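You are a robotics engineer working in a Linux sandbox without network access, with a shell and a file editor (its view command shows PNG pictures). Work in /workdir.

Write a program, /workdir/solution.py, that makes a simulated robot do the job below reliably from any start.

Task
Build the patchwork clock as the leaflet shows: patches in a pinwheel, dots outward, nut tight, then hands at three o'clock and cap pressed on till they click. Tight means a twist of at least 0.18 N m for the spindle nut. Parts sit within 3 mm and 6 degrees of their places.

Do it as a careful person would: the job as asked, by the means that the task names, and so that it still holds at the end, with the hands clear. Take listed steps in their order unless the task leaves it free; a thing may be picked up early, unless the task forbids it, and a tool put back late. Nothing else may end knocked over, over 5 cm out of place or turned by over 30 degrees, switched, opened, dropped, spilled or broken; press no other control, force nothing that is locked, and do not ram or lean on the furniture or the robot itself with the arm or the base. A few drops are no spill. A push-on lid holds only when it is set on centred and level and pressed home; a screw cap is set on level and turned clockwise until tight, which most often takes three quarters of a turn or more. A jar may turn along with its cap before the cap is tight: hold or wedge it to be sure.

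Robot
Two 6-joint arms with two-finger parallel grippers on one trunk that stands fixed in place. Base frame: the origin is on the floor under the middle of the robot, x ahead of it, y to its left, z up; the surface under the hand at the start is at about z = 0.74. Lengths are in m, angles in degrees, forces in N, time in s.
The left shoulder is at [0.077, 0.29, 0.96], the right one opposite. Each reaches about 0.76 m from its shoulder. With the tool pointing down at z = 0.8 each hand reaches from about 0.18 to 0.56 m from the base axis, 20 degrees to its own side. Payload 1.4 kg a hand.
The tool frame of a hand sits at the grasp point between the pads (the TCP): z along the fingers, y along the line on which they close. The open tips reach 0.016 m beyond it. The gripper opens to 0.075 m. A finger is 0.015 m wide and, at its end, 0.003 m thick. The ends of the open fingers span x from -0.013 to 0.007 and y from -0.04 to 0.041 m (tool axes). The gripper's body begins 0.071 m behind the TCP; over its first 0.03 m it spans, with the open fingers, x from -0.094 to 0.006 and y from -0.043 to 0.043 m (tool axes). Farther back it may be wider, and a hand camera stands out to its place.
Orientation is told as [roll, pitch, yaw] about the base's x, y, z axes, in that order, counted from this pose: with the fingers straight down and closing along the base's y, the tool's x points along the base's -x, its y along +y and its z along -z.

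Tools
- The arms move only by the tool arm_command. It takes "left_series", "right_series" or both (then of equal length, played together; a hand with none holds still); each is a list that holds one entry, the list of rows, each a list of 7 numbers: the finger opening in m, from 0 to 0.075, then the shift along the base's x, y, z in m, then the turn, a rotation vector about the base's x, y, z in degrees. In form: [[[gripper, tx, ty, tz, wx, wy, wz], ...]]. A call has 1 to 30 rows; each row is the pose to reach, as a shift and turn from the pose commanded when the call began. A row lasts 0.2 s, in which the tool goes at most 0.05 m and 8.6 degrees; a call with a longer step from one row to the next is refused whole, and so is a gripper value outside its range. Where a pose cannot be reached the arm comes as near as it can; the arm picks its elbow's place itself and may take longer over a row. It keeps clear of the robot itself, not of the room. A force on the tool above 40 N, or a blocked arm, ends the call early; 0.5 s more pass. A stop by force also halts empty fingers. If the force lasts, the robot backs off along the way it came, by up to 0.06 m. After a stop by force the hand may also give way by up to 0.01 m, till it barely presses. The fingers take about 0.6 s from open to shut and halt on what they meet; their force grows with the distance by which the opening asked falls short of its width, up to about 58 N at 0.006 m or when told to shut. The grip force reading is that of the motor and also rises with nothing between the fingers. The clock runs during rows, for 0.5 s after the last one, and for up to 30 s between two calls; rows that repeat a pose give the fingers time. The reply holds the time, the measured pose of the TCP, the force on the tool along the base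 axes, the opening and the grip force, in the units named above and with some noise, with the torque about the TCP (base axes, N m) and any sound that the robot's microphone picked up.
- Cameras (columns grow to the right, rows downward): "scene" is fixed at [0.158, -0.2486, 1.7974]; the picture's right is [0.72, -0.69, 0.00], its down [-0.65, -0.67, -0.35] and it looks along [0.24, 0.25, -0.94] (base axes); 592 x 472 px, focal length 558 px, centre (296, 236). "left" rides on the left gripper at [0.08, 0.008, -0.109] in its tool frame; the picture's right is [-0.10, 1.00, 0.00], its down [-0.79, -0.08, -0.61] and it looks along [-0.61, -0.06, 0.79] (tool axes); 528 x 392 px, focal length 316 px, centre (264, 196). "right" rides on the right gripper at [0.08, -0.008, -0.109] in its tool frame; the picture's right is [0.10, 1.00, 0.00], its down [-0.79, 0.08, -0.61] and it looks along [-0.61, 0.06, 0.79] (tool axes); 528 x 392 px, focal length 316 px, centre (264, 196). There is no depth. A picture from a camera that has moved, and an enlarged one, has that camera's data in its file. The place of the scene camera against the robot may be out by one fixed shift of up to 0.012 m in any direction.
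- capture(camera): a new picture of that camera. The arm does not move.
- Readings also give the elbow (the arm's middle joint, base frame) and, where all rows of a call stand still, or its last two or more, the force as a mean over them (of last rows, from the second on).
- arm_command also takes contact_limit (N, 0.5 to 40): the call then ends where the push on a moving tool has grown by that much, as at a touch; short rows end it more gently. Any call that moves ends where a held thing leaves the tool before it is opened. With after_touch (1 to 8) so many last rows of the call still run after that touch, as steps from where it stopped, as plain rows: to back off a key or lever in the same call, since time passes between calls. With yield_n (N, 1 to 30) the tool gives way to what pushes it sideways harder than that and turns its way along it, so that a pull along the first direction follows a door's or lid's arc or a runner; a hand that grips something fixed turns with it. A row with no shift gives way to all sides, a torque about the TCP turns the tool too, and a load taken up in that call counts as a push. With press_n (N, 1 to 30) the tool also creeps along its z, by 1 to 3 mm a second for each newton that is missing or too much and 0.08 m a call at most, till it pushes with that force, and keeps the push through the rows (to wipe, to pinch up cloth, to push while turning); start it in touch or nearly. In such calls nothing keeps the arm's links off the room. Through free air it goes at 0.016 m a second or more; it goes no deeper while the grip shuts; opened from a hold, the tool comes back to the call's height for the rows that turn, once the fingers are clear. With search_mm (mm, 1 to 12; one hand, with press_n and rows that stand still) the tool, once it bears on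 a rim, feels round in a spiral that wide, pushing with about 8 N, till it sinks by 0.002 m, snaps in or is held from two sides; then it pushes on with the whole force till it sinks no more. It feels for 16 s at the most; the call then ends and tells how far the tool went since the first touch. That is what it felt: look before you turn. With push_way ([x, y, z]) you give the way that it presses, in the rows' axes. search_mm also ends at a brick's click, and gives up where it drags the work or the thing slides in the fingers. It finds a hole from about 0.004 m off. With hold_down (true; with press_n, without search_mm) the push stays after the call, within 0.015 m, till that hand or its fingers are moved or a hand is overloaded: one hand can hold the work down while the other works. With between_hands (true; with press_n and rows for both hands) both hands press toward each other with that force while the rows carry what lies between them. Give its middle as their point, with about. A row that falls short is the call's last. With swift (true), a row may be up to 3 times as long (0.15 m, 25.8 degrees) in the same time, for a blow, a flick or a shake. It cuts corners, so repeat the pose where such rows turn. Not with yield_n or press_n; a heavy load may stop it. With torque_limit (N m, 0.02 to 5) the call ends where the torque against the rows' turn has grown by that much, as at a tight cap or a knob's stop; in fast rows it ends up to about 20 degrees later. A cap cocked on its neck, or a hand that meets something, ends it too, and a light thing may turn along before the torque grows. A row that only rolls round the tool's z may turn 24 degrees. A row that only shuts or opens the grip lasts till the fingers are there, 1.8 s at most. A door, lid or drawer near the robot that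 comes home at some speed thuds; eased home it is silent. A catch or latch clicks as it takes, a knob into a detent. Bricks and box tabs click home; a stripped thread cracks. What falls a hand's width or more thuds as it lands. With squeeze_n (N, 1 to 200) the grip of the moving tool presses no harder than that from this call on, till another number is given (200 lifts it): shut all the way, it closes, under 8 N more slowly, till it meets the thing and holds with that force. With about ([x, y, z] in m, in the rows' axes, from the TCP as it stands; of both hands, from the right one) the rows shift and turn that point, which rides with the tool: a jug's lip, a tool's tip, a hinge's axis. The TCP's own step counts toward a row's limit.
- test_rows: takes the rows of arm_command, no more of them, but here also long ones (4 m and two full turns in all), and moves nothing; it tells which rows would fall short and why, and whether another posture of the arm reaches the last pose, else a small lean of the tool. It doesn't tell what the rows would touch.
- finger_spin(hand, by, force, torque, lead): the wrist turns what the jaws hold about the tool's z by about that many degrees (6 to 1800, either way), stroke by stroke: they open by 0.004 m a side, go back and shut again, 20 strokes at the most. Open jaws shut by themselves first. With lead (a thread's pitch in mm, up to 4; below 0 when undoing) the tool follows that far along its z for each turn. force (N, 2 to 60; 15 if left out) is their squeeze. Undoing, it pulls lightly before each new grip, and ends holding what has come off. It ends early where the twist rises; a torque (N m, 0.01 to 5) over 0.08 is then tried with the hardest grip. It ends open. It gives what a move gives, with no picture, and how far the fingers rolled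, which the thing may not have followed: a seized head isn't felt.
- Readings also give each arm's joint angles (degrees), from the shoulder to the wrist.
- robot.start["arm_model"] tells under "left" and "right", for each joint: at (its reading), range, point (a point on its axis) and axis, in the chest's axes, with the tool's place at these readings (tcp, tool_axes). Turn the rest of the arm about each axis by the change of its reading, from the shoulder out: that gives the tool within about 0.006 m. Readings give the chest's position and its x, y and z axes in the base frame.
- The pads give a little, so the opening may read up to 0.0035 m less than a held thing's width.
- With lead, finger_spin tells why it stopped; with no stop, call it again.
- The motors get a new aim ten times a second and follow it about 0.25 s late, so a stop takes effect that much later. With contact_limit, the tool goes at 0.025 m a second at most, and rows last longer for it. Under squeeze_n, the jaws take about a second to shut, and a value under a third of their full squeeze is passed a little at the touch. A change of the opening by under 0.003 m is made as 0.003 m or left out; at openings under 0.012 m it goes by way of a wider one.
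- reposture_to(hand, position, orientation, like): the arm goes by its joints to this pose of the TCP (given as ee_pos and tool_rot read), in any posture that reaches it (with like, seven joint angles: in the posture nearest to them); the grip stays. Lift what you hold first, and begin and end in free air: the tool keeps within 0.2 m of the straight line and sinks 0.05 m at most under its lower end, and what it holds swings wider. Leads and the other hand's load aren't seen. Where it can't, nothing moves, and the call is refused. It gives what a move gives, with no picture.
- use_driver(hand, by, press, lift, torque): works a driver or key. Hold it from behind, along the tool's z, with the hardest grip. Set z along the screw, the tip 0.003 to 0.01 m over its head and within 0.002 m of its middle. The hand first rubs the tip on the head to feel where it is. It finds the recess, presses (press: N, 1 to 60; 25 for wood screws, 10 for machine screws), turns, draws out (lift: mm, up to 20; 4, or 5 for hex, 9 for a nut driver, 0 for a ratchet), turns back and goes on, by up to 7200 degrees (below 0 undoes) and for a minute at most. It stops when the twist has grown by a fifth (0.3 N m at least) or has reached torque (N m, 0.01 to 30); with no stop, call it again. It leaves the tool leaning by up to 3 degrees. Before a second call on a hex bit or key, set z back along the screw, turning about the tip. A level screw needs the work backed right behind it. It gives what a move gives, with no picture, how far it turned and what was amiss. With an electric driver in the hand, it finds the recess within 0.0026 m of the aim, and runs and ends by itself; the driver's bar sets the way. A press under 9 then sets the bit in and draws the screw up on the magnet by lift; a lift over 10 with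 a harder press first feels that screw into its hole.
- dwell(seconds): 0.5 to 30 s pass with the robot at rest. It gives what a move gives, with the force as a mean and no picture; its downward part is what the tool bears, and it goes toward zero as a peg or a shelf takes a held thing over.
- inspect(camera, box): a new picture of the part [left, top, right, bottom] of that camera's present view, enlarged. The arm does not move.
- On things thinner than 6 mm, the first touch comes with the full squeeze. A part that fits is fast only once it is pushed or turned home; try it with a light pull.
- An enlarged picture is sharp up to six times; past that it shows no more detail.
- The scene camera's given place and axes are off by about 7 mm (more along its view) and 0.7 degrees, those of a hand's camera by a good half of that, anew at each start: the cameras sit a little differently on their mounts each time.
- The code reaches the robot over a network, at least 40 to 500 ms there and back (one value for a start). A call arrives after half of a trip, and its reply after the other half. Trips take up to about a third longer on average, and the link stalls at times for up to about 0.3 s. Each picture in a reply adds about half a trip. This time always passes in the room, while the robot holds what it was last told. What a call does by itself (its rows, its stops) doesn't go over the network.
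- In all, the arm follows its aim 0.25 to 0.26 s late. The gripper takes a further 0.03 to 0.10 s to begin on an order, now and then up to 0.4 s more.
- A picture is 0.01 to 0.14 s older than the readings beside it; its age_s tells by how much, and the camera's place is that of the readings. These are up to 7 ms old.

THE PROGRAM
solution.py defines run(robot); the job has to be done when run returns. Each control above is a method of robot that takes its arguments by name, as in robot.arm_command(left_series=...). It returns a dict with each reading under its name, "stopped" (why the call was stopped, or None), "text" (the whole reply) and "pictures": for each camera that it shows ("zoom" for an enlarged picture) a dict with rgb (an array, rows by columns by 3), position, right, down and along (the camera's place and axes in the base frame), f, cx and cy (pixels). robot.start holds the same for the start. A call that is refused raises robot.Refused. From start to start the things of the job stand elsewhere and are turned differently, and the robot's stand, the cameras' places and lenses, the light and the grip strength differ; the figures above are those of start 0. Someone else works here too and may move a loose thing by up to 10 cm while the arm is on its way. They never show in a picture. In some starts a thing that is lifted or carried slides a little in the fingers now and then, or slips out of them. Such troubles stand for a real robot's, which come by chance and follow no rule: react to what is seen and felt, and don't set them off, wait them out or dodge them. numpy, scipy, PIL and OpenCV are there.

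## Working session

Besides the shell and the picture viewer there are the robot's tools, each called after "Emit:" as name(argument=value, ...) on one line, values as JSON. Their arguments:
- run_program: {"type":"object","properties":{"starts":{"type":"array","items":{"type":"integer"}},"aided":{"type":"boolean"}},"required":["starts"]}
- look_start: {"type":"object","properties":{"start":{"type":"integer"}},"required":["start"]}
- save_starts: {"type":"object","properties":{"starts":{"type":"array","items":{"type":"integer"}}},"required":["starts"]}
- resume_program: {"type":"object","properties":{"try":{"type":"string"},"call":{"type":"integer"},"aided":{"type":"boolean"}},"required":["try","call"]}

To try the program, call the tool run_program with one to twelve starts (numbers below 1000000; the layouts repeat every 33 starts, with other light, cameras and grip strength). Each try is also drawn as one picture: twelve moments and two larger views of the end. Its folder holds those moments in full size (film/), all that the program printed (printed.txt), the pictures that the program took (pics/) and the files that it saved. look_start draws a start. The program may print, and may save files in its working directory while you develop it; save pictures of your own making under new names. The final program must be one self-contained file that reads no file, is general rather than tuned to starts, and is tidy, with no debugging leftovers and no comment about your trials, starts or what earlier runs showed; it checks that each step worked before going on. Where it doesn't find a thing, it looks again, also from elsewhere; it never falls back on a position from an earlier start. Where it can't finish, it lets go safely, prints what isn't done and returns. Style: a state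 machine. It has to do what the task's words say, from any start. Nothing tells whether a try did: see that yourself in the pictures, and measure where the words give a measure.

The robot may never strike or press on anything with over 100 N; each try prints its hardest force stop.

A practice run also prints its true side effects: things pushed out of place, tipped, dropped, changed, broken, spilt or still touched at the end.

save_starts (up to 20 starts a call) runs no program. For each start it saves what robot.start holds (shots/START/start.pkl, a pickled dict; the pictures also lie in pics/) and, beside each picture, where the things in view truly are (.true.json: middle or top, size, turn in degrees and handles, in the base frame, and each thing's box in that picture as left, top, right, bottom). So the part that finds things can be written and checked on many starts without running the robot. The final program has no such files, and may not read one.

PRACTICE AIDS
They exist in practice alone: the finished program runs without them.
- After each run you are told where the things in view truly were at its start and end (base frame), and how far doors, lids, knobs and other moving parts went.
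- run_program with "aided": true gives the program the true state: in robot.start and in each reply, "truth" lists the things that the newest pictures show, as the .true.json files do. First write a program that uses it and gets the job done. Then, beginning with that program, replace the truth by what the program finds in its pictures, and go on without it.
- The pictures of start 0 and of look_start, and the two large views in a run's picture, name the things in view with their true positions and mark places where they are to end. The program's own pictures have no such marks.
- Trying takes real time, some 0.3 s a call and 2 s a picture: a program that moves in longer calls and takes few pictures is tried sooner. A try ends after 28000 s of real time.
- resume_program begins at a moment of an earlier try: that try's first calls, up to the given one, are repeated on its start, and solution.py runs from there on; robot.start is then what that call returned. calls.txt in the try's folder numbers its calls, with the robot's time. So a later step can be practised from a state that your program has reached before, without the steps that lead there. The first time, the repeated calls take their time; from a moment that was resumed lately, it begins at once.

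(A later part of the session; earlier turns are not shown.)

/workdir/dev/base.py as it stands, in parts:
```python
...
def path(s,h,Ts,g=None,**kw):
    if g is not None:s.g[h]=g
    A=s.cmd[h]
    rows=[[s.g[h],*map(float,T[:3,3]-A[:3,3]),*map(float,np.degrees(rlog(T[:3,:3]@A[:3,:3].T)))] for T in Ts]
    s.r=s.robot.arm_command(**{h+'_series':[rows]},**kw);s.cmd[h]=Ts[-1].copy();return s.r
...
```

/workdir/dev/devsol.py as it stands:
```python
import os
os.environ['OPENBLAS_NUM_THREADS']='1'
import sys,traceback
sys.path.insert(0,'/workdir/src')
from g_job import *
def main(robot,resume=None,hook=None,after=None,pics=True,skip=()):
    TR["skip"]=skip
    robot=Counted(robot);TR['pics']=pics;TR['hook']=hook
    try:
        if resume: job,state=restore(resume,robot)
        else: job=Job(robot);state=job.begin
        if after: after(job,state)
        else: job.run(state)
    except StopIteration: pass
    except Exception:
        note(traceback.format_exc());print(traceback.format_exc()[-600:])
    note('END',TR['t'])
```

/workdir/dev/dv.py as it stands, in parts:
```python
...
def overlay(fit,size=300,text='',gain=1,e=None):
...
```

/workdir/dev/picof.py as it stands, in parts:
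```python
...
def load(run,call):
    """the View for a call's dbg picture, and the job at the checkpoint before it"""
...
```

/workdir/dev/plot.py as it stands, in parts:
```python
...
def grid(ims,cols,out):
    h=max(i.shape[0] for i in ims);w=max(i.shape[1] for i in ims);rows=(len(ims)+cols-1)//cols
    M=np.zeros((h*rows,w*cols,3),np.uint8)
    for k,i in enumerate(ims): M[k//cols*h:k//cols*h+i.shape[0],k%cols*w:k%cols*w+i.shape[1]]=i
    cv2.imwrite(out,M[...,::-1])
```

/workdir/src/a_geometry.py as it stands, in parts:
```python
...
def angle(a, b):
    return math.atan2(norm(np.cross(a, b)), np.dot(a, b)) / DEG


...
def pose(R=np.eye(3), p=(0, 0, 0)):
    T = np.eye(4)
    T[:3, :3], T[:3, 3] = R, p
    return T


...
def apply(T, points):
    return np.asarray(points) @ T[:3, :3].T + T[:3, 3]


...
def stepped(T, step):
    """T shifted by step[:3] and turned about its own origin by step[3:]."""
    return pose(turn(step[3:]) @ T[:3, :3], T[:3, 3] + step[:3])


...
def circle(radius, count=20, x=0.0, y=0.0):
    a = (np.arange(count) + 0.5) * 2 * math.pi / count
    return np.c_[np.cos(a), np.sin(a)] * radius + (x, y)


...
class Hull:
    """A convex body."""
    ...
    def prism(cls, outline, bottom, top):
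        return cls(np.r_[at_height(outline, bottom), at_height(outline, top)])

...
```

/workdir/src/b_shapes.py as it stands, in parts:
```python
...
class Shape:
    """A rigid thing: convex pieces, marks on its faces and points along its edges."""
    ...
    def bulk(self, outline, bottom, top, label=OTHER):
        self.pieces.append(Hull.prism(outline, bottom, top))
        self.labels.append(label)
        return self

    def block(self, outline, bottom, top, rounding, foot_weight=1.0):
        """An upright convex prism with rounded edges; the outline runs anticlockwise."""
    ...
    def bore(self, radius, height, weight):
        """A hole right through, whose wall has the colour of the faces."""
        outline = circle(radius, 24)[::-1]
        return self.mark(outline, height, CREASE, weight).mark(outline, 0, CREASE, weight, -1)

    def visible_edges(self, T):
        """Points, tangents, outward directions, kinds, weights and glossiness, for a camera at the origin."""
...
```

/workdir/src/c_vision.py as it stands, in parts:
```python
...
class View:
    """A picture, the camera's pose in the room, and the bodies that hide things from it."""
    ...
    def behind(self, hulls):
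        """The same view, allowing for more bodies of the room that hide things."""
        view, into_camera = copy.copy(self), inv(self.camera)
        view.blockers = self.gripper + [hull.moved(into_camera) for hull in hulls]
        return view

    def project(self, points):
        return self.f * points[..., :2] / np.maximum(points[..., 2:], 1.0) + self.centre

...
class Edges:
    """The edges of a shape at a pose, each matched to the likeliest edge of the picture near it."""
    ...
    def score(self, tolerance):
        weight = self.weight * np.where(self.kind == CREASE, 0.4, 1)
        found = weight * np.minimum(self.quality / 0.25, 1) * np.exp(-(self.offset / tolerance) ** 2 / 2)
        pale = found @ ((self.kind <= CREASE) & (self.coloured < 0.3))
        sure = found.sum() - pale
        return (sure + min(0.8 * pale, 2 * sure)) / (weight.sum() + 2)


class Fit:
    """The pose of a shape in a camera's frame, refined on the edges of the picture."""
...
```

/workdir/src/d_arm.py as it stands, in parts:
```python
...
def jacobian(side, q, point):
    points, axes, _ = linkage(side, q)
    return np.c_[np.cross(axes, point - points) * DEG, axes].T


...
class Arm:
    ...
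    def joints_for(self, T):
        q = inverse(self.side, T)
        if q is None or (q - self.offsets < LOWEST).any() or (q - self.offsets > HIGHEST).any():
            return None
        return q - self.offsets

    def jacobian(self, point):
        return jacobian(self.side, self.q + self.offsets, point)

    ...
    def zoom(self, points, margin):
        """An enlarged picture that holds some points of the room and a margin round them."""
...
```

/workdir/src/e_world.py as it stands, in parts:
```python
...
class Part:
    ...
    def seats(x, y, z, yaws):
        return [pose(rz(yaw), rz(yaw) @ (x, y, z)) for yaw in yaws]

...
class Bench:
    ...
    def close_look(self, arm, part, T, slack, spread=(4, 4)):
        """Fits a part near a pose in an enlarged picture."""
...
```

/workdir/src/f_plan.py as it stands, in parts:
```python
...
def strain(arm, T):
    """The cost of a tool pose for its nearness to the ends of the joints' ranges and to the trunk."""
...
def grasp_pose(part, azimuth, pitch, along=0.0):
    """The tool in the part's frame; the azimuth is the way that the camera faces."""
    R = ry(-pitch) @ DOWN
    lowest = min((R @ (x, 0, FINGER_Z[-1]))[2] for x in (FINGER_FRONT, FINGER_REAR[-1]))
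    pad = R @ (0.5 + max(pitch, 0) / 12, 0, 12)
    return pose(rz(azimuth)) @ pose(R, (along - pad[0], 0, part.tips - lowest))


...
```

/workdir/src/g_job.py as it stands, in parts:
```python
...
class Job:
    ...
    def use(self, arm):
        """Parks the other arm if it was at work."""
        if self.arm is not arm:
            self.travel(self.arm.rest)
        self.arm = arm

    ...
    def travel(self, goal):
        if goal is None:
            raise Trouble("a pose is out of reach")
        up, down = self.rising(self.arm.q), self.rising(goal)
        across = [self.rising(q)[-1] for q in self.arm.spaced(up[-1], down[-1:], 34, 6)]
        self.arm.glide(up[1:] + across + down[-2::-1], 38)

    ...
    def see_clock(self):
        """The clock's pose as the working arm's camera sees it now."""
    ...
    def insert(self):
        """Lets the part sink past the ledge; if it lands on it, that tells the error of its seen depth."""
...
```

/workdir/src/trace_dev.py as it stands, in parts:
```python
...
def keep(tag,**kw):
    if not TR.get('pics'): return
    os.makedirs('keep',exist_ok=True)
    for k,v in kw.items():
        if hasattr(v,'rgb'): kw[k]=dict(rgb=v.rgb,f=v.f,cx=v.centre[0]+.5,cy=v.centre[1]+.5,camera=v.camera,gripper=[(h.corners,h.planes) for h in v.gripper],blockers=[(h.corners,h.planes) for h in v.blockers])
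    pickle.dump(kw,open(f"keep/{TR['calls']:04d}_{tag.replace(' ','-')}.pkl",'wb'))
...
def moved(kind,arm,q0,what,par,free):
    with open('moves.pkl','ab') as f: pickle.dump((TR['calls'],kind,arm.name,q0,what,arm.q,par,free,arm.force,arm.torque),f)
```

View /workdir/dev/m2.png

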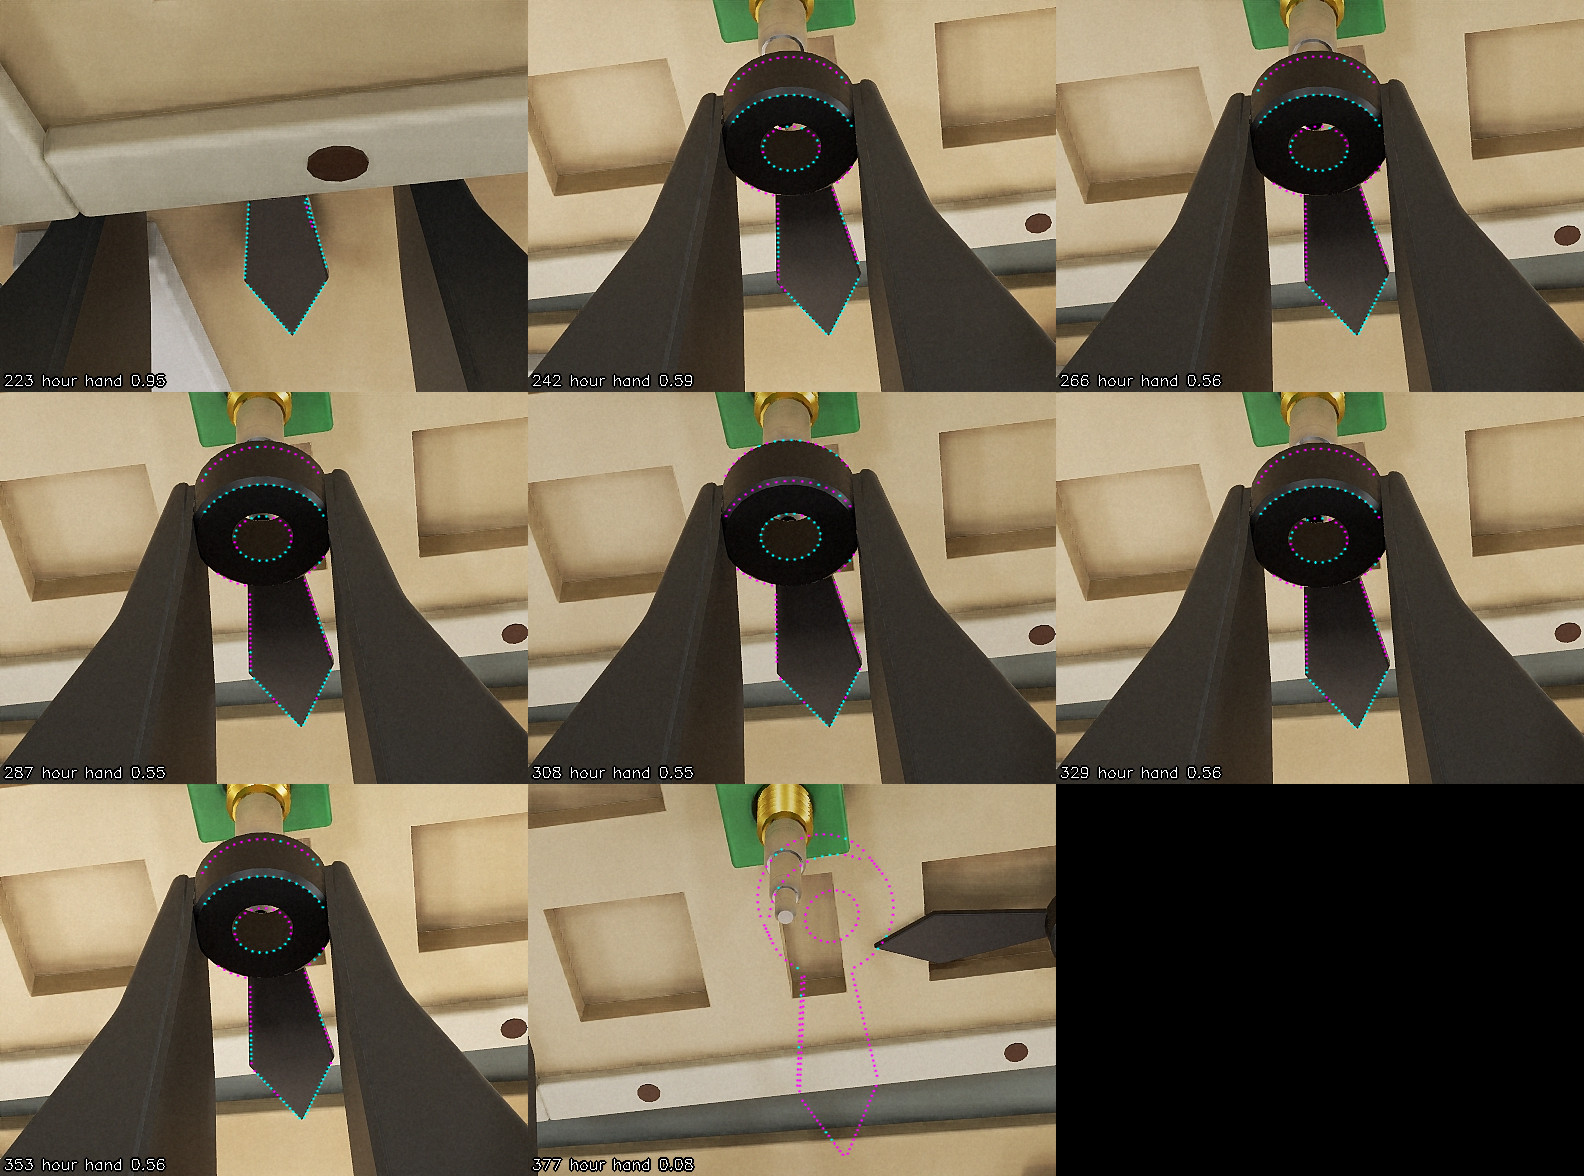

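View /workdir/dev/m1.png

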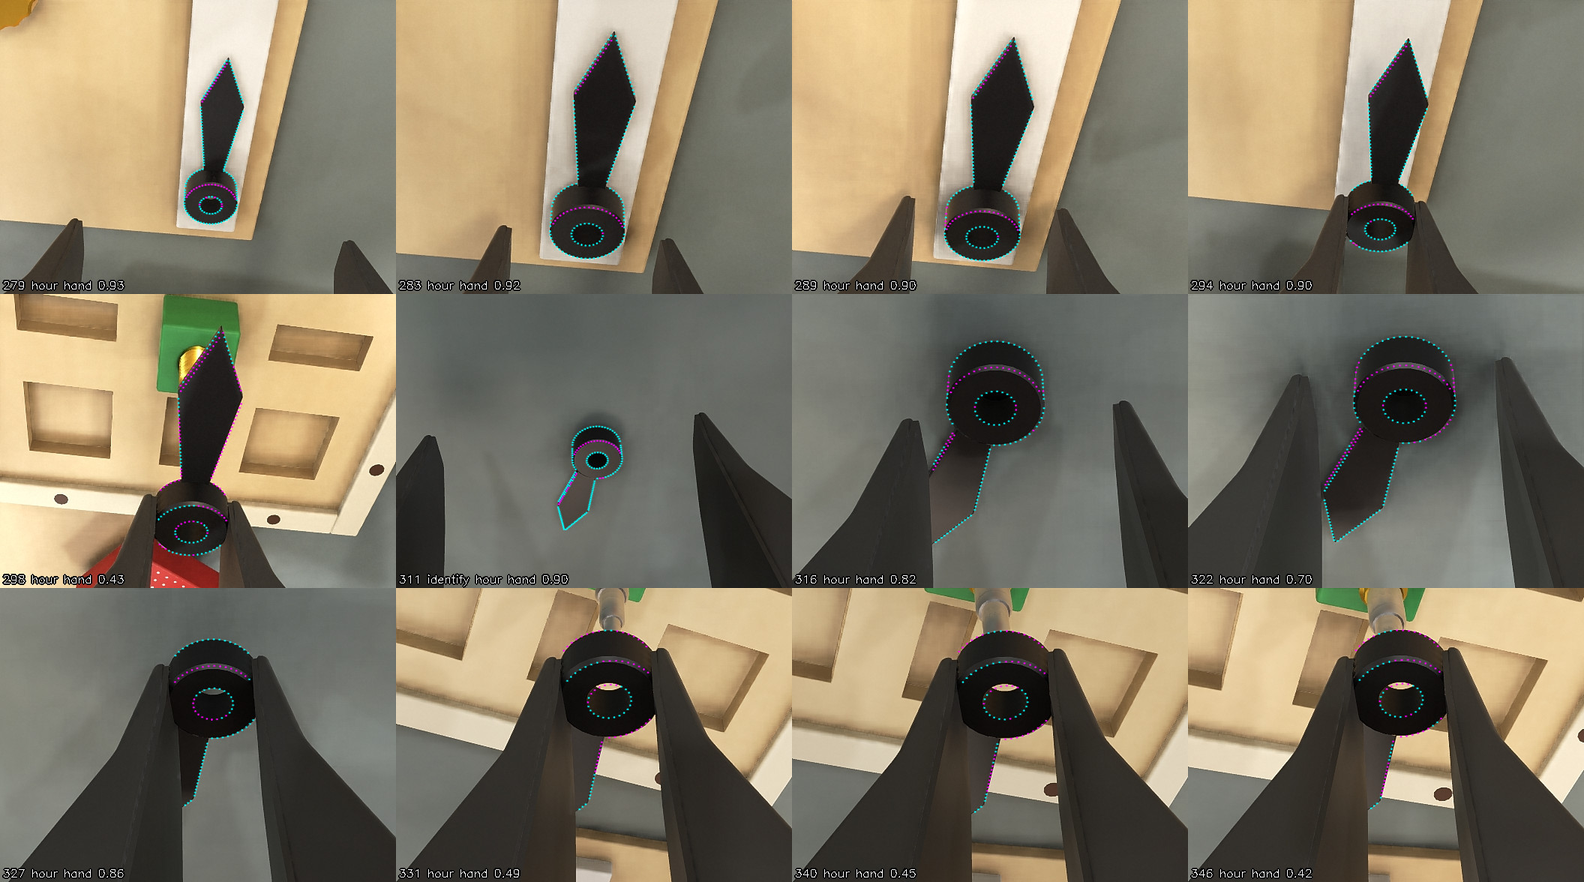

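```bash
cd /workdir && cat dev/picof.py dev/cal.py | head -80; cat > solution.py <<'EOF'
import sys; sys.path.insert(0,'/workdir/dev')
from devsol import *
def after(job,state):
    b=job.bench;hh=b.parts[10];hh.T=None;hh.seat=hh.seats[0]
    for arm in job.arms:
        job.use(arm)
        for az,pitch in itertools.product(range(0,360,60),(-20,10,40)):
            T=b.clock@pose(p=(0,0,64))@grasp_pose(hh,az,pitch,-18)
            if strain(arm,T)<3:
                job.travel(arm.joints_for(T));clock=job.see_clock()
                for tag,pts in(('whole',hh.shape.corners),('hub',np.r_[hh.body,[[0,0,27]]])):
                    v=arm.zoom(apply(clock@hh.seat,pts),3)
                    keep('hour '+tag,view=v,clock=clock)
    arm=job.arms[1]
    for part in (b.parts[9],b.parts[11],b.parts[12]):
        for az,pitch in itertools.product(range(0,360,90),(-25,5,35)):
            T=part.T@pose(p=(0,0,30))@grasp_pose(part,az,pitch,-18)
            if strain(arm,T)<3:
                job.travel(arm.joints_for(T))
                fit=b.close_look(arm,part,part.T,14,(6,6))
                fit=b.close_look(arm,part,fit.in_room,1,(6,6))
                keep(part.name,view=fit.view,T=fit.T)
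def run(robot): main(robot,resume='/workdir/runs/024_start2/ck/0265_choose.pkl',after=after)
EOF
```

```text
from dv import *
from g_job import *
import json
from PIL import Image
def load(run,call):
    """the View for a call's dbg picture, and the job at the checkpoint before it"""
    d=glob.glob('/workdir/runs/'+run)[0];j=cv2.imread(sorted(glob.glob(f'{d}/dbg/{call:04d}_*'))[0],cv2.IMREAD_REDUCED_COLOR_8).astype(float)
    calls=[l.split()[-1] for l in open(d+'/calls.txt')];first=int(open(d+'/calls.txt').readline().split()[0])
    F=[f for f in sorted(glob.glob(d+'/pics/*.png'),key=lambda f:int(os.path.basename(f).split('_')[0]))]
    k=len(F)-1-sum(c in('capture','inspect') for c in calls[call-first+1:])
    f=min(F[max(k-2,0):k+3],key=lambda f:np.abs(cv2.resize(cv2.imread(f),j.shape[1::-1],interpolation=cv2.INTER_AREA)-j).mean()+.01*(f!=F[k]))
    p=json.load(open(f[:-4]+'.json'));p['rgb']=np.array(Image.open(f).convert('RGB'))
    cks=sorted(glob.glob(d+'/ck/*.pkl'));job,_=restore([c for c in cks if int(os.path.basename(c)[:4])<=call][-1],None)
    return p,job
def view_of(p,job,name,width=75):
    arm=[a for a in job.arms if a.name==name][0];s=pickle.load(open('/workdir/shots/0/start.pkl','rb'))
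    m0=inv(toolp(s,name))@campose(s['pictures'][name]);arm.q=inverse(arm.side,campose(p)@inv(m0));arm.width=width
    return arm._view(p)
from dv import *
def calibrate(make,par,free,data,iters=5,slack=1.0,thr=0.45,verbose=True):
    par=dict(par);data=[list(d) for d in data]
    for it in range(iters):
        sh=make(**par);H=np.eye(len(free))*1.0;g=np.zeros(len(free));S=[];F=[]
        alt=[make(**{**par,k:par[k]+1e-4}) for k in free]
        for d in data:
            v,T=d;f=Fit(v,sh,T,slack);S.append(f.score);F.append(f)
            if f.score<thr: continue
            d[1]=T=f.T;sc=v.f/T[2,3];e=Edges(v,sh,T,max(3,int(sc*slack*(1 if it<iters-2 else .5))))
            P0=sh.visible_edges(T)[0];idx=[np.argmin(norm(P0-p,axis=1)) for p in e.points]
            try: D=np.array([((v.project(a.visible_edges(T)[0])-v.project(P0))[idx]*e.normal).sum(1)/1e-4 for a in alt]).T
            except ValueError: continue
            w=e.weight*e.quality/(1+(e.offset/(f.noise*(4 if it<iters-2 else 2)))**2)**2/f.noise**2/10
            J=e.jacobian(v,T[:3,3]);A=(J.T*w)@J+np.eye(6)*1e-4;B=(J.T*w)@D
            H+=(D.T*w)@D-B.T@np.linalg.solve(A,B);g+=(D.T*w)@e.offset-B.T@np.linalg.solve(A,(J.T*w)@e.offset)
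        x=np.linalg.solve(H,g)
        for k,d in zip(free,x): par[k]+=d
    print(len(data),'score',np.round(np.percentile(S,[10,50,90]),2),{k:f'{par[k]:.2f}~{s:.2f}' for k,s in zip(free,np.sqrt(np.diag(np.linalg.inv(H))))})
    return par,F
import inspect
def defaults(f): return {k:v.default for k,v in inspect.signature(f).parameters.items() if v.default is not inspect._empty}
if __name__=='__main__':
    D=pickle.load(open('fits.pkl','rb'));ims=[]
    def go(make,par,free,name,col=None,thr=.45):
        p,F=calibrate(make,par,free.split(),[(mkview(p),T) for n,c,p,T,s in D if n==name and s>thr and (col is None or c==col)],thr=thr)
        F.sort(key=lambda f:-f.score);ims.extend(overlay(f,300,gain=.6 if 'hand' in name else 1) for f in F[1:(2 if col else 4)])
    for c in('red','teal','yellow','blue'): go(patch_shape,{**defaults(patch_shape),'colour':c},'top rounding print_half print_top','clock patch',c)
    go(strip_shape,defaults(strip_shape),'half_y top rounding dot dot_x dot_z','hour strip')
    go(square_shape,defaults(square_shape),'top rounding hole','centre square')
    go(nut_shape,defaults(nut_shape),'top hole','spindle nut',thr=.3)
    go(cap_shape,defaults(cap_shape),'top rounding','spindle cap',thr=.3)
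    go(hand_shape,defaults(hand_shape),'hole root widest width tip top rounding low high','hour hand')
    go(hand_shape,{**defaults(hand_shape),**dict(radius=8,hole=2.7,root=2.5,widest=50,width=4.2,tip=68)},'hole root widest width tip top rounding low high','minute hand')
    V=pickle.load(open('boardviews.pkl','rb'));dat=[]
    for p in V[::2]:
        T=p['T'].copy();T[:3,3]*=1000;dat.append((mkview(p),T@pose(p=-4.2*Z)))
    p,F=calibrate(clock_shape,defaults(clock_shape),'half top bottom dot dot_z pitch wide narrow'.split(),dat,thr=.2,slack=2)
    ims+=[overlay(f,300) for f in F[:3]]
    grid(ims,5,'m1.png')
```

Emit:
resume_program(try="024_start2", call=265, aided=true)

```text
start 2: the program ran to its end; ended at 389 s after 85 calls; force stops 0; side effects: none; picture: runs/025_start2/film.png
truly, at the start (base frame, m): clock board middle [0.457, 0.05, 0.782], turned -90.0 degrees; clock patch middle [0.378, 0.178, 0.758], turned 12.0 degrees; clock patch middle [0.386, 0.313, 0.758], turned -45.0 degrees; clock patch middle [0.556, 0.25, 0.758], turned -147.0 degrees; clock patch middle [0.496, 0.343, 0.758], turned -60.0 degrees; hour strip middle [0.534, -0.095, 0.753], turned 0.0 degrees; hour strip middle [0.55, -0.152, 0.753], turned -90.0 degrees; hour strip middle [0.55, -0.208, 0.753], turned -90.0 degrees; hour strip middle [0.584, -0.28, 0.753], turned 19.0 degrees; centre square middle [0.478, -0.106, 0.755], turned 73.0 degrees; spindle nut middle [0.46, -0.18, 0.75], turned 180.0 degrees; hour hand middle [0.419, -0.124, 0.75], turned -87.0 degrees; minute hand middle [0.231, -0.169, 0.744], turned -3.0 degrees; spindle cap middle [0.435, -0.266, 0.752], turned -72.0 degrees; patch board middle [0.465, 0.265, 0.743], turned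 -90.0 degrees; clock parts board middle [0.48, -0.18, 0.746], turned -90.0 degrees
truly, at the end (base frame, m): clock board middle [0.456, 0.05, 0.782], turned -90.0 degrees; clock patch middle [0.378, 0.178, 0.758], turned 12.0 degrees; clock patch middle [0.386, 0.313, 0.758], turned -45.0 degrees; clock patch middle [0.556, 0.25, 0.758], turned -147.0 degrees; clock patch middle [0.496, 0.343, 0.758], turned -60.0 degrees; hour strip middle [0.534, -0.095, 0.753], turned 0.0 degrees; hour strip middle [0.55, -0.152, 0.753], turned -90.0 degrees; hour strip middle [0.55, -0.208, 0.753], turned -90.0 degrees; hour strip middle [0.584, -0.28, 0.753], turned 19.0 degrees; centre square middle [0.444, 0.049, 0.779], turned 90.0 degrees; spindle nut middle [0.46, -0.18, 0.75], turned 180.0 degrees; hour hand middle [0.444, 0.031, 0.803], turned -90.0 degrees; minute hand middle [0.231, -0.169, 0.744], turned -3.0 degrees; spindle cap middle [0.435, -0.266, 0.752], turned -72.0 degrees; clock parts board middle [0.48, -0.18, 0.746], turned -90.0 degrees; patch board middle [0.465, 0.265, 0.743], turned -90.0 degrees
Traceback (most recent call last):
  File "/workdir/dev/devsol.py", line 12, in main
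    if after: after(job,state)
              ~~~~~^^^^^^^^^^^
  File "solution.py", line 17, in after
    T=part.T@pose(p=(0,0,30))@grasp_pose(part,az,pitch,-18)
      ~~~~~~^~~~~~~~~~~~~~~~~
ValueError: matmul: Input operand 0 does not have enough dimensions (has 0, gufunc core with signature (n?,k),(k,m?)->(n?,m?) requires 1)
```

```bash
cd /workdir; ls runs/025_start2/keep | wc -l; ls runs/025_start2/keep | sed 's/^[0-9]*_//' | sort | uniq -c; cat dev/dv.py; dev/tr 024_start2 60 400 'minute|lost|cap' 150 | head -20
```

```text
37
     14 hour-hub.pkl
     14 hour-whole.pkl
      1 minute-hand.pkl
      8 nut.pkl
import os
os.environ['OPENBLAS_NUM_THREADS']='1';os.environ['OMP_NUM_THREADS']='1'
import sys,pickle,glob,time
sys.path.insert(0,'/workdir/src')
from c_vision import *
from plot import *
np.set_printoptions(precision=2,suppress=True,linewidth=200)
def campose(p):
    R=np.array([p['right'],p['down'],p['along']]).T
    u,_,v=np.linalg.svd(R);return pose(u@v,np.array(p['position'])*1000)
def toolp(r,h):
    a,b,c=r[h+'_tool_rot'];return pose(rz(c)@ry(b)@rx(a)@DOWN,np.array(r[h+'_ee_pos'])*1000)
def mkview(p):
    C=campose(p);h=p['cam']
    return View(p,C,gripper_hulls(p['r'][h+'_grip_width']*1000,inv(C)@toolp(p['r'],h)))
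def overlay(fit,size=300,text='',gain=1,e=None):
    v=fit.view;e=e or fit.edges
    if len(e.pixels)==0: return cv2.resize(v.rgb,(size,size))
    lo,hi=e.pixels.min(0),e.pixels.max(0);c=(lo+hi)/2;s=size/((hi-lo).max()*1.2+8);o=c-size/2/s
    im=cv2.warpAffine(v.rgb,np.c_[np.eye(2),-o]*s,(size,size),flags=cv2.INTER_CUBIC)
    if gain!=1: im=(255*(im/255.)**gain).astype(np.uint8)
    for u,q,d in zip((e.pixels-o)*s,e.quality,e.offset):
        cv2.circle(im,tuple(int(x) for x in np.rint(u*8)),6,(0,255,255) if q>.15 and abs(d)<1.5*fit.noise else (255,0,255),-1,cv2.LINE_AA,3)
    cv2.putText(im,f'{fit.score:.2f} '+text,(3,14),0,.45,(0,0,0),3);cv2.putText(im,f'{fit.score:.2f} '+text,(3,14),0,.45,(255,255,255));return im
[63] identify cap False 0.34 1.00 4.31 [355.41 210.79 746.25] 16.16
[72] minute hand [238.75 -164.97 744.5] 89.09 0.00
[72] cap missing
[274] identify cap False 0.72 1.00 -7.51 [451.63 -273.43 732.7] 1.71
```

```bash
cd /workdir/dev && cat >> dv.py <<'EOF'
def kept(f):
    d=pickle.load(open(f,'rb'));p=d['view'];v=View(p,p['camera'],[Hull(*h) for h in p['gripper']]);v.blockers=[Hull(*h) for h in p['blockers']];d['view']=v;return d
EOF
python3 - <<'EOF'
from dv import *
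F=sorted(glob.glob('../runs/025_start2/keep/*hub.pkl'))
grid([(255*(kept(f)['view'].rgb/255.)**.6).astype(np.uint8) for f in F[::2][:6]],3,'m1.png')
EOF
```

```text
(no output)
```

View /workdir/dev/m1.png

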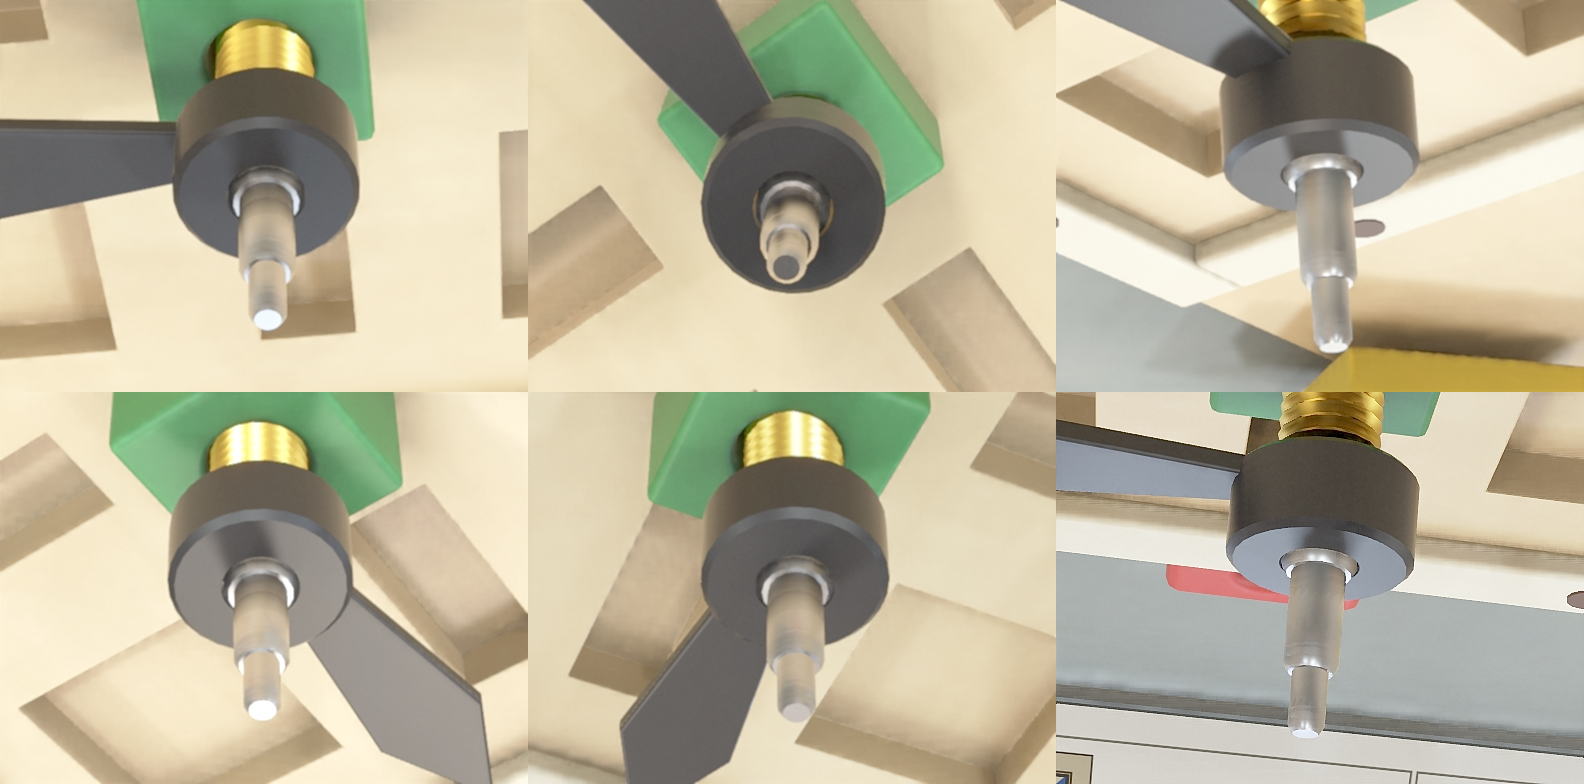

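```bash
cd /workdir/dev && cat > cal2.py <<'EOF'
from dv import *
def calfix(make,par,free,data,reaches=(1.2,.8,.5,.4,.3,.3),prior=(0.1,0.1,0.25,.05,.05,.05)):
    """data: (view, pose in camera frame); shared parameters incl. x y z yaw rx ry; small per-view freedom"""
    par=dict(par);free=free.split();own=[np.zeros(6) for _ in data];P=np.diag(np.array(prior)**-2.)
    def build(p):
        p=dict(p);S=pose(rz(p.pop('yaw',0))@rx(p.pop('rx',0))@ry(p.pop('ry',0)),(p.pop('x',0),p.pop('y',0),p.pop('z',0)));return make(**p),S
    for reach in reaches:
        sh,S=build(par);alt=[build({**par,k:par[k]+1e-5}) for k in free];H=np.eye(len(free))*.5;g=np.zeros(len(free));back=[];F=[]
        for (v,C),o in zip(data,own):
            T=stepped(C@S,o);sc=v.f/T[2,3];noise=.35+.05*sc;e=Edges(v,sh,T,max(3,int(sc*reach)))
            f=Fit.__new__(Fit);f.view=v;f.edges=e;f.noise=noise;f.score=e.score(1.5*noise);f.T=T;F.append(f)
            P0=sh.visible_edges(T)[0];idx=[np.argmin(norm(P0-p,axis=1)) for p in e.points]
            try: D=np.array([((v.project(a.visible_edges(stepped(C@s,o))[0])-v.project(P0))[idx]*e.normal).sum(1)/1e-5 for a,s in alt]).T
            except ValueError: back.append(None);continue
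            w=e.weight*e.quality/(1+(e.offset/max(noise*1.5,sc*reach*.6))**2)**2/noise**2/5
            J=e.jacobian(v,T[:3,3]);A=(J.T*w)@J+P;B=(J.T*w)@D;r=(J.T*w)@e.offset-P@o
            H+=(D.T*w)@D-B.T@np.linalg.solve(A,B);g+=(D.T*w)@e.offset-B.T@np.linalg.solve(A,r);back.append((A,B,r))
        x=np.linalg.solve(H,g)
        for k,d in zip(free,x): par[k]+=d
        for o,b in zip(own,back):
            if b: o+=np.linalg.solve(b[0],b[2]-b[1]@x)
    print(len(data),'score',np.round(np.percentile([f.score for f in F],[10,50,90]),2),' '.join(f'{k}={par[k]:.2f}~{s:.2f}' for k,s in zip(free,np.sqrt(np.diag(np.linalg.inv(H))))),'own',np.mean(own,0),np.std(own,0))
    return par,F
def hand(radius,hole,widest,width,tip,root,top,c,cz,cb,low,high,rb):
    blade=[(radius-2,root),(radius-2,-root),(widest,-width),(tip,0),(widest,width)]
    s=Shape('black',1.0).block(np.array(blade),low,high,rb)
    s.bulk(circle(radius),0,top,BODY).rim(radius,top-cz,0,45,0).rim(radius-c,top,45,90,0).rim(radius-cb,cb,0,-90,cb)
    s.drums.append((radius,cb,top-cz,1));return s.bore(hole,top,.8)
if __name__=='__main__':
    D=[]
    for f in sorted(glob.glob('../runs/025_start2/keep/*hour*.pkl')):
        d=kept(f);v=d['view'];D.append((v.behind([Hull.prism(circle(3.0,8),38,55).moved(d['clock'])]),inv(v.camera)@d['clock']))
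    par=dict(radius=9,hole=3.84,widest=32.7,width=6.5,tip=46.5,root=2.9,top=9,c=.8,cz=.8,cb=.1,low=0,high=1.8,rb=0,x=0,y=0,z=29,yaw=-90,rx=0,ry=0)
    par,F=calfix(hand,par,'x y z yaw rx ry',D,(2,1.5,1))
    par,F=calfix(hand,par,'x y z yaw rx ry radius hole widest width tip root top c cz cb low high',D,(.6,.5,.4,.3,.3,.3))
    grid([overlay(f,390,gain=.6) for f in F[1:28:3][:8]],4,'m1.png')
EOF
python3 cal2.py
```

```text
28 score [0.62 0.66 0.7 ] x=0.09~0.02 y=0.03~0.02 z=28.93~0.03 yaw=-89.65~0.03 rx=0.03~0.07 ry=0.15~0.03 own [-0.02  0.08  0.6   0.01 -0.   -0.  ] [0.06 0.09 0.28 0.02 0.02 0.02]
28 score [0.76 0.84 0.88] x=0.03~0.03 y=0.02~0.03 z=28.02~0.11 yaw=-89.65~0.03 rx=0.06~0.08 ry=0.04~0.05 radius=8.95~0.01 hole=3.88~0.01 widest=32.31~0.06 width=6.37~0.02 tip=45.83~0.06 root=2.87~0.02 top=10.03~0.11 c=0.68~0.02 cz=0.75~0.02 cb=2.42~0.18 low=1.19~0.11 high=2.92~0.11 own [-0.01  0.01  0.   -0.   -0.    0.  ] [0.04 0.08 0.08 0.01 0.01 0.01]
```

View /workdir/dev/m1.png

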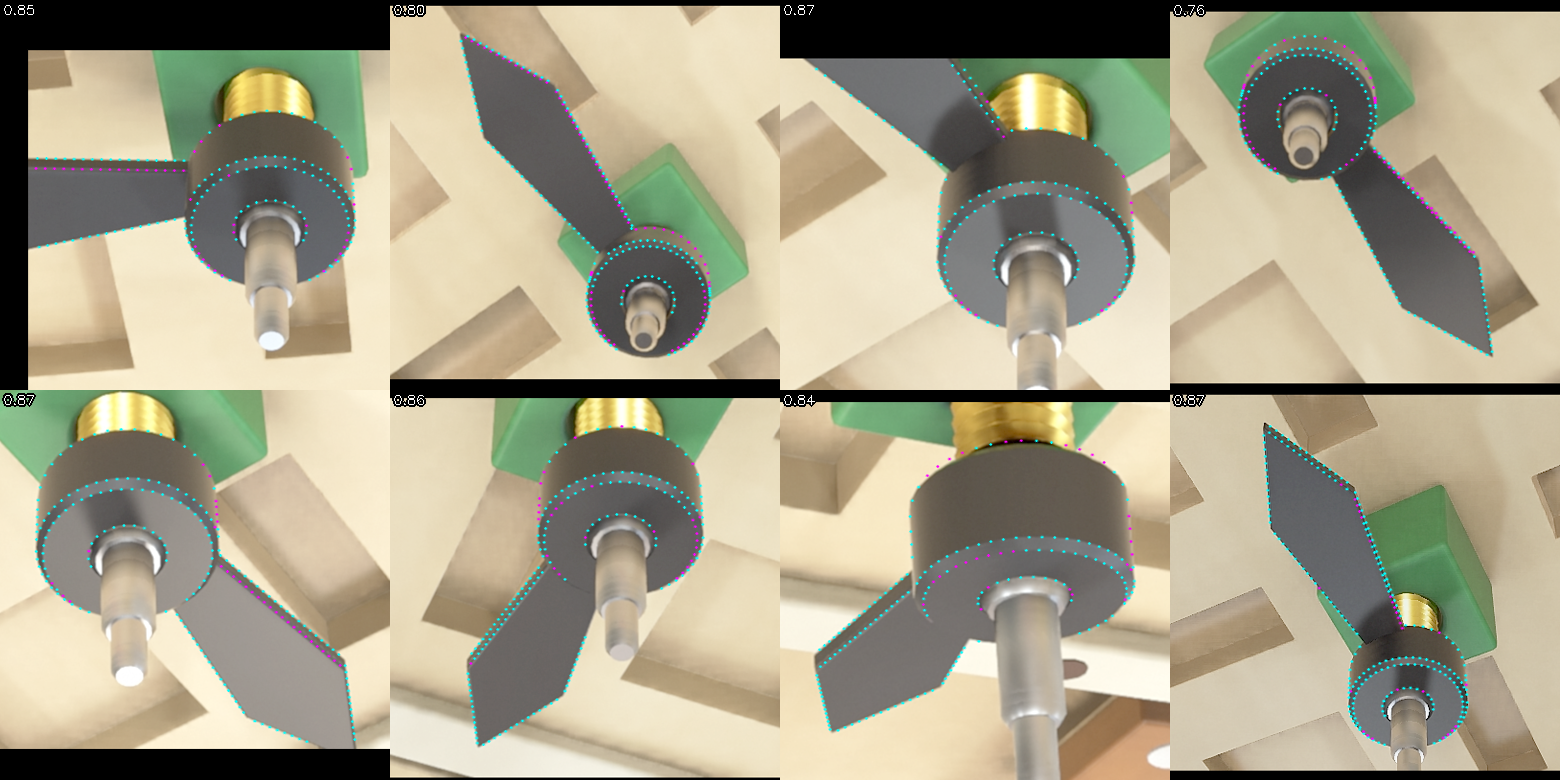

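```bash
cd /workdir/dev && python3 - <<'EOF'
from cal2 import *
def hand(radius,hole,widest,width,tip,root,top,c,cz,cb,low,high,rb):
    blade=[(radius-2,root),(radius-2,-root),(widest,-width),(tip,0),(widest,width)]
    s=Shape('black',1.0).block(np.array(blade),low,high,rb)
    s.bulk(circle(radius),0,top,BODY).rim(radius,top-cz,0,45,0).rim(radius-c,top,45,90,0).rim(radius,cb,0,-90,0)
    s.drums.append((radius,cb,top-cz,1));return s.bore(hole,top,.8)
D=[]
for f in sorted(glob.glob('../runs/025_start2/keep/*hour*.pkl')):
    d=kept(f);v=d['view'];D.append((v.behind([Hull.prism(circle(3.0,8),38,55).moved(d['clock'])]),inv(v.camera)@d['clock']))
par=dict(radius=8.95,hole=3.88,widest=32.3,width=6.4,tip=45.9,root=2.9,top=9,c=.7,cz=.75,cb=.6,low=0.2,high=1.8,rb=0,x=0,y=0,z=29.05,yaw=-89.65,rx=0,ry=0)
for sub in (D[:14],D[14:],D):
    p,F=calfix(hand,par,'x y z yaw rx ry radius hole widest width tip root c cz cb low high',sub,(.5,.4,.3,.3,.3))
print([int(angle(inv(f.T)[:3,3],Z)) for f in F[::2]],[round(f.score,2) for f in F])
ims=[(255*(kept(f)['view'].rgb/255.)**1).astype(np.uint8) for f in sorted(glob.glob('../runs/025_start2/keep/*nut.pkl'))[:5]+glob.glob('../runs/025_start2/keep/*minute*')]
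grid(ims,3,'m1.png')
EOF
python3 - <<'EOF'
import json,glob,collections
S=collections.defaultdict(list)
for f in glob.glob('/workdir/shots/*/pics/*scene.true.json'):
    d=json.load(open(f));d=d if isinstance(d,list) else d.get('things',d)
    for t in d:
        if t.get('tilt',0)==0 and any(k in t['name'] for k in('hand','cap','nut')): S[t['name']].append(str(t.get('size')))
for k,v in S.items(): print(k,collections.Counter(v).most_common(3))
EOF
```

```text
14 score [0.78 0.89 0.91] x=-0.02~0.04 y=0.01~0.03 z=29.04~0.05 yaw=-89.66~0.04 rx=0.07~0.12 ry=0.03~0.07 radius=8.94~0.01 hole=3.88~0.02 widest=32.25~0.08 width=6.39~0.02 tip=45.81~0.09 root=2.87~0.03 c=0.67~0.02 cz=0.76~0.03 cb=0.67~0.04 low=0.20~0.04 high=1.85~0.04 own [-0.01  0.   -0.   -0.    0.    0.  ] [0.02 0.01 0.07 0.   0.   0.01]
14 score [0.77 0.87 0.9 ] x=0.08~0.04 y=0.04~0.04 z=29.07~0.04 yaw=-89.66~0.04 rx=0.13~0.11 ry=0.07~0.07 radius=8.96~0.01 hole=3.88~0.02 widest=32.37~0.08 width=6.36~0.02 tip=45.87~0.09 root=2.90~0.03 c=0.68~0.02 cz=0.75~0.03 cb=0.63~0.03 low=0.14~0.04 high=1.91~0.04 own [-0.03  0.02 -0.   -0.   -0.    0.  ] [0.03 0.09 0.1  0.01 0.01 0.01]
28 score [0.77 0.88 0.91] x=0.03~0.03 y=0.02~0.02 z=29.06~0.03 yaw=-89.66~0.03 rx=0.07~0.08 ry=0.04~0.05 radius=8.95~0.01 hole=3.88~0.01 widest=32.31~0.05 width=6.37~0.02 tip=45.83~0.06 root=2.88~0.02 c=0.67~0.01 cz=0.75~0.02 cb=0.64~0.02 low=0.16~0.03 high=1.88~0.03 own [-0.01  0.01  0.   -0.    0.    0.  ] [0.04 0.08 0.09 0.01 0.01 0.01]
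[38, 61, 17, 39, 61, 15, 38, 61, 39, 60, 63, 38, 62, 15] [np.float64(0.9), np.float64(0.88), np.float64(0.9), np.float64(0.9), np.float64(0.8), np.float64(0.8), np.float64(0.9), np.float64(0.91), np.float64(0.9), np.float64(0.86), np.float64(0.77), np.float64(0.72), np.float64(0.88), np.float64(0.89), np.float64(0.91), np.float64(0.91), np.float64(0.88), np.float64(0.87), np.float64(0.88), np.float64(0.87), np.float64(0.77), np.float64(0.75), np.float64(0.89), np.float64(0.86), np.float64(0.88), np.float64(0.85), np.float64(0.79), np.float64(0.75)]
spindle nut [('[0.026, 0.026, 0.009]', 33)]
spindle cap [('[0.014, 0.014, 0.012]', 31)]
hour hand [('[0.055, 0.018, 0.009]', 21)]
minute hand [('[0.016, 0.076, 0.009]', 21)]
```

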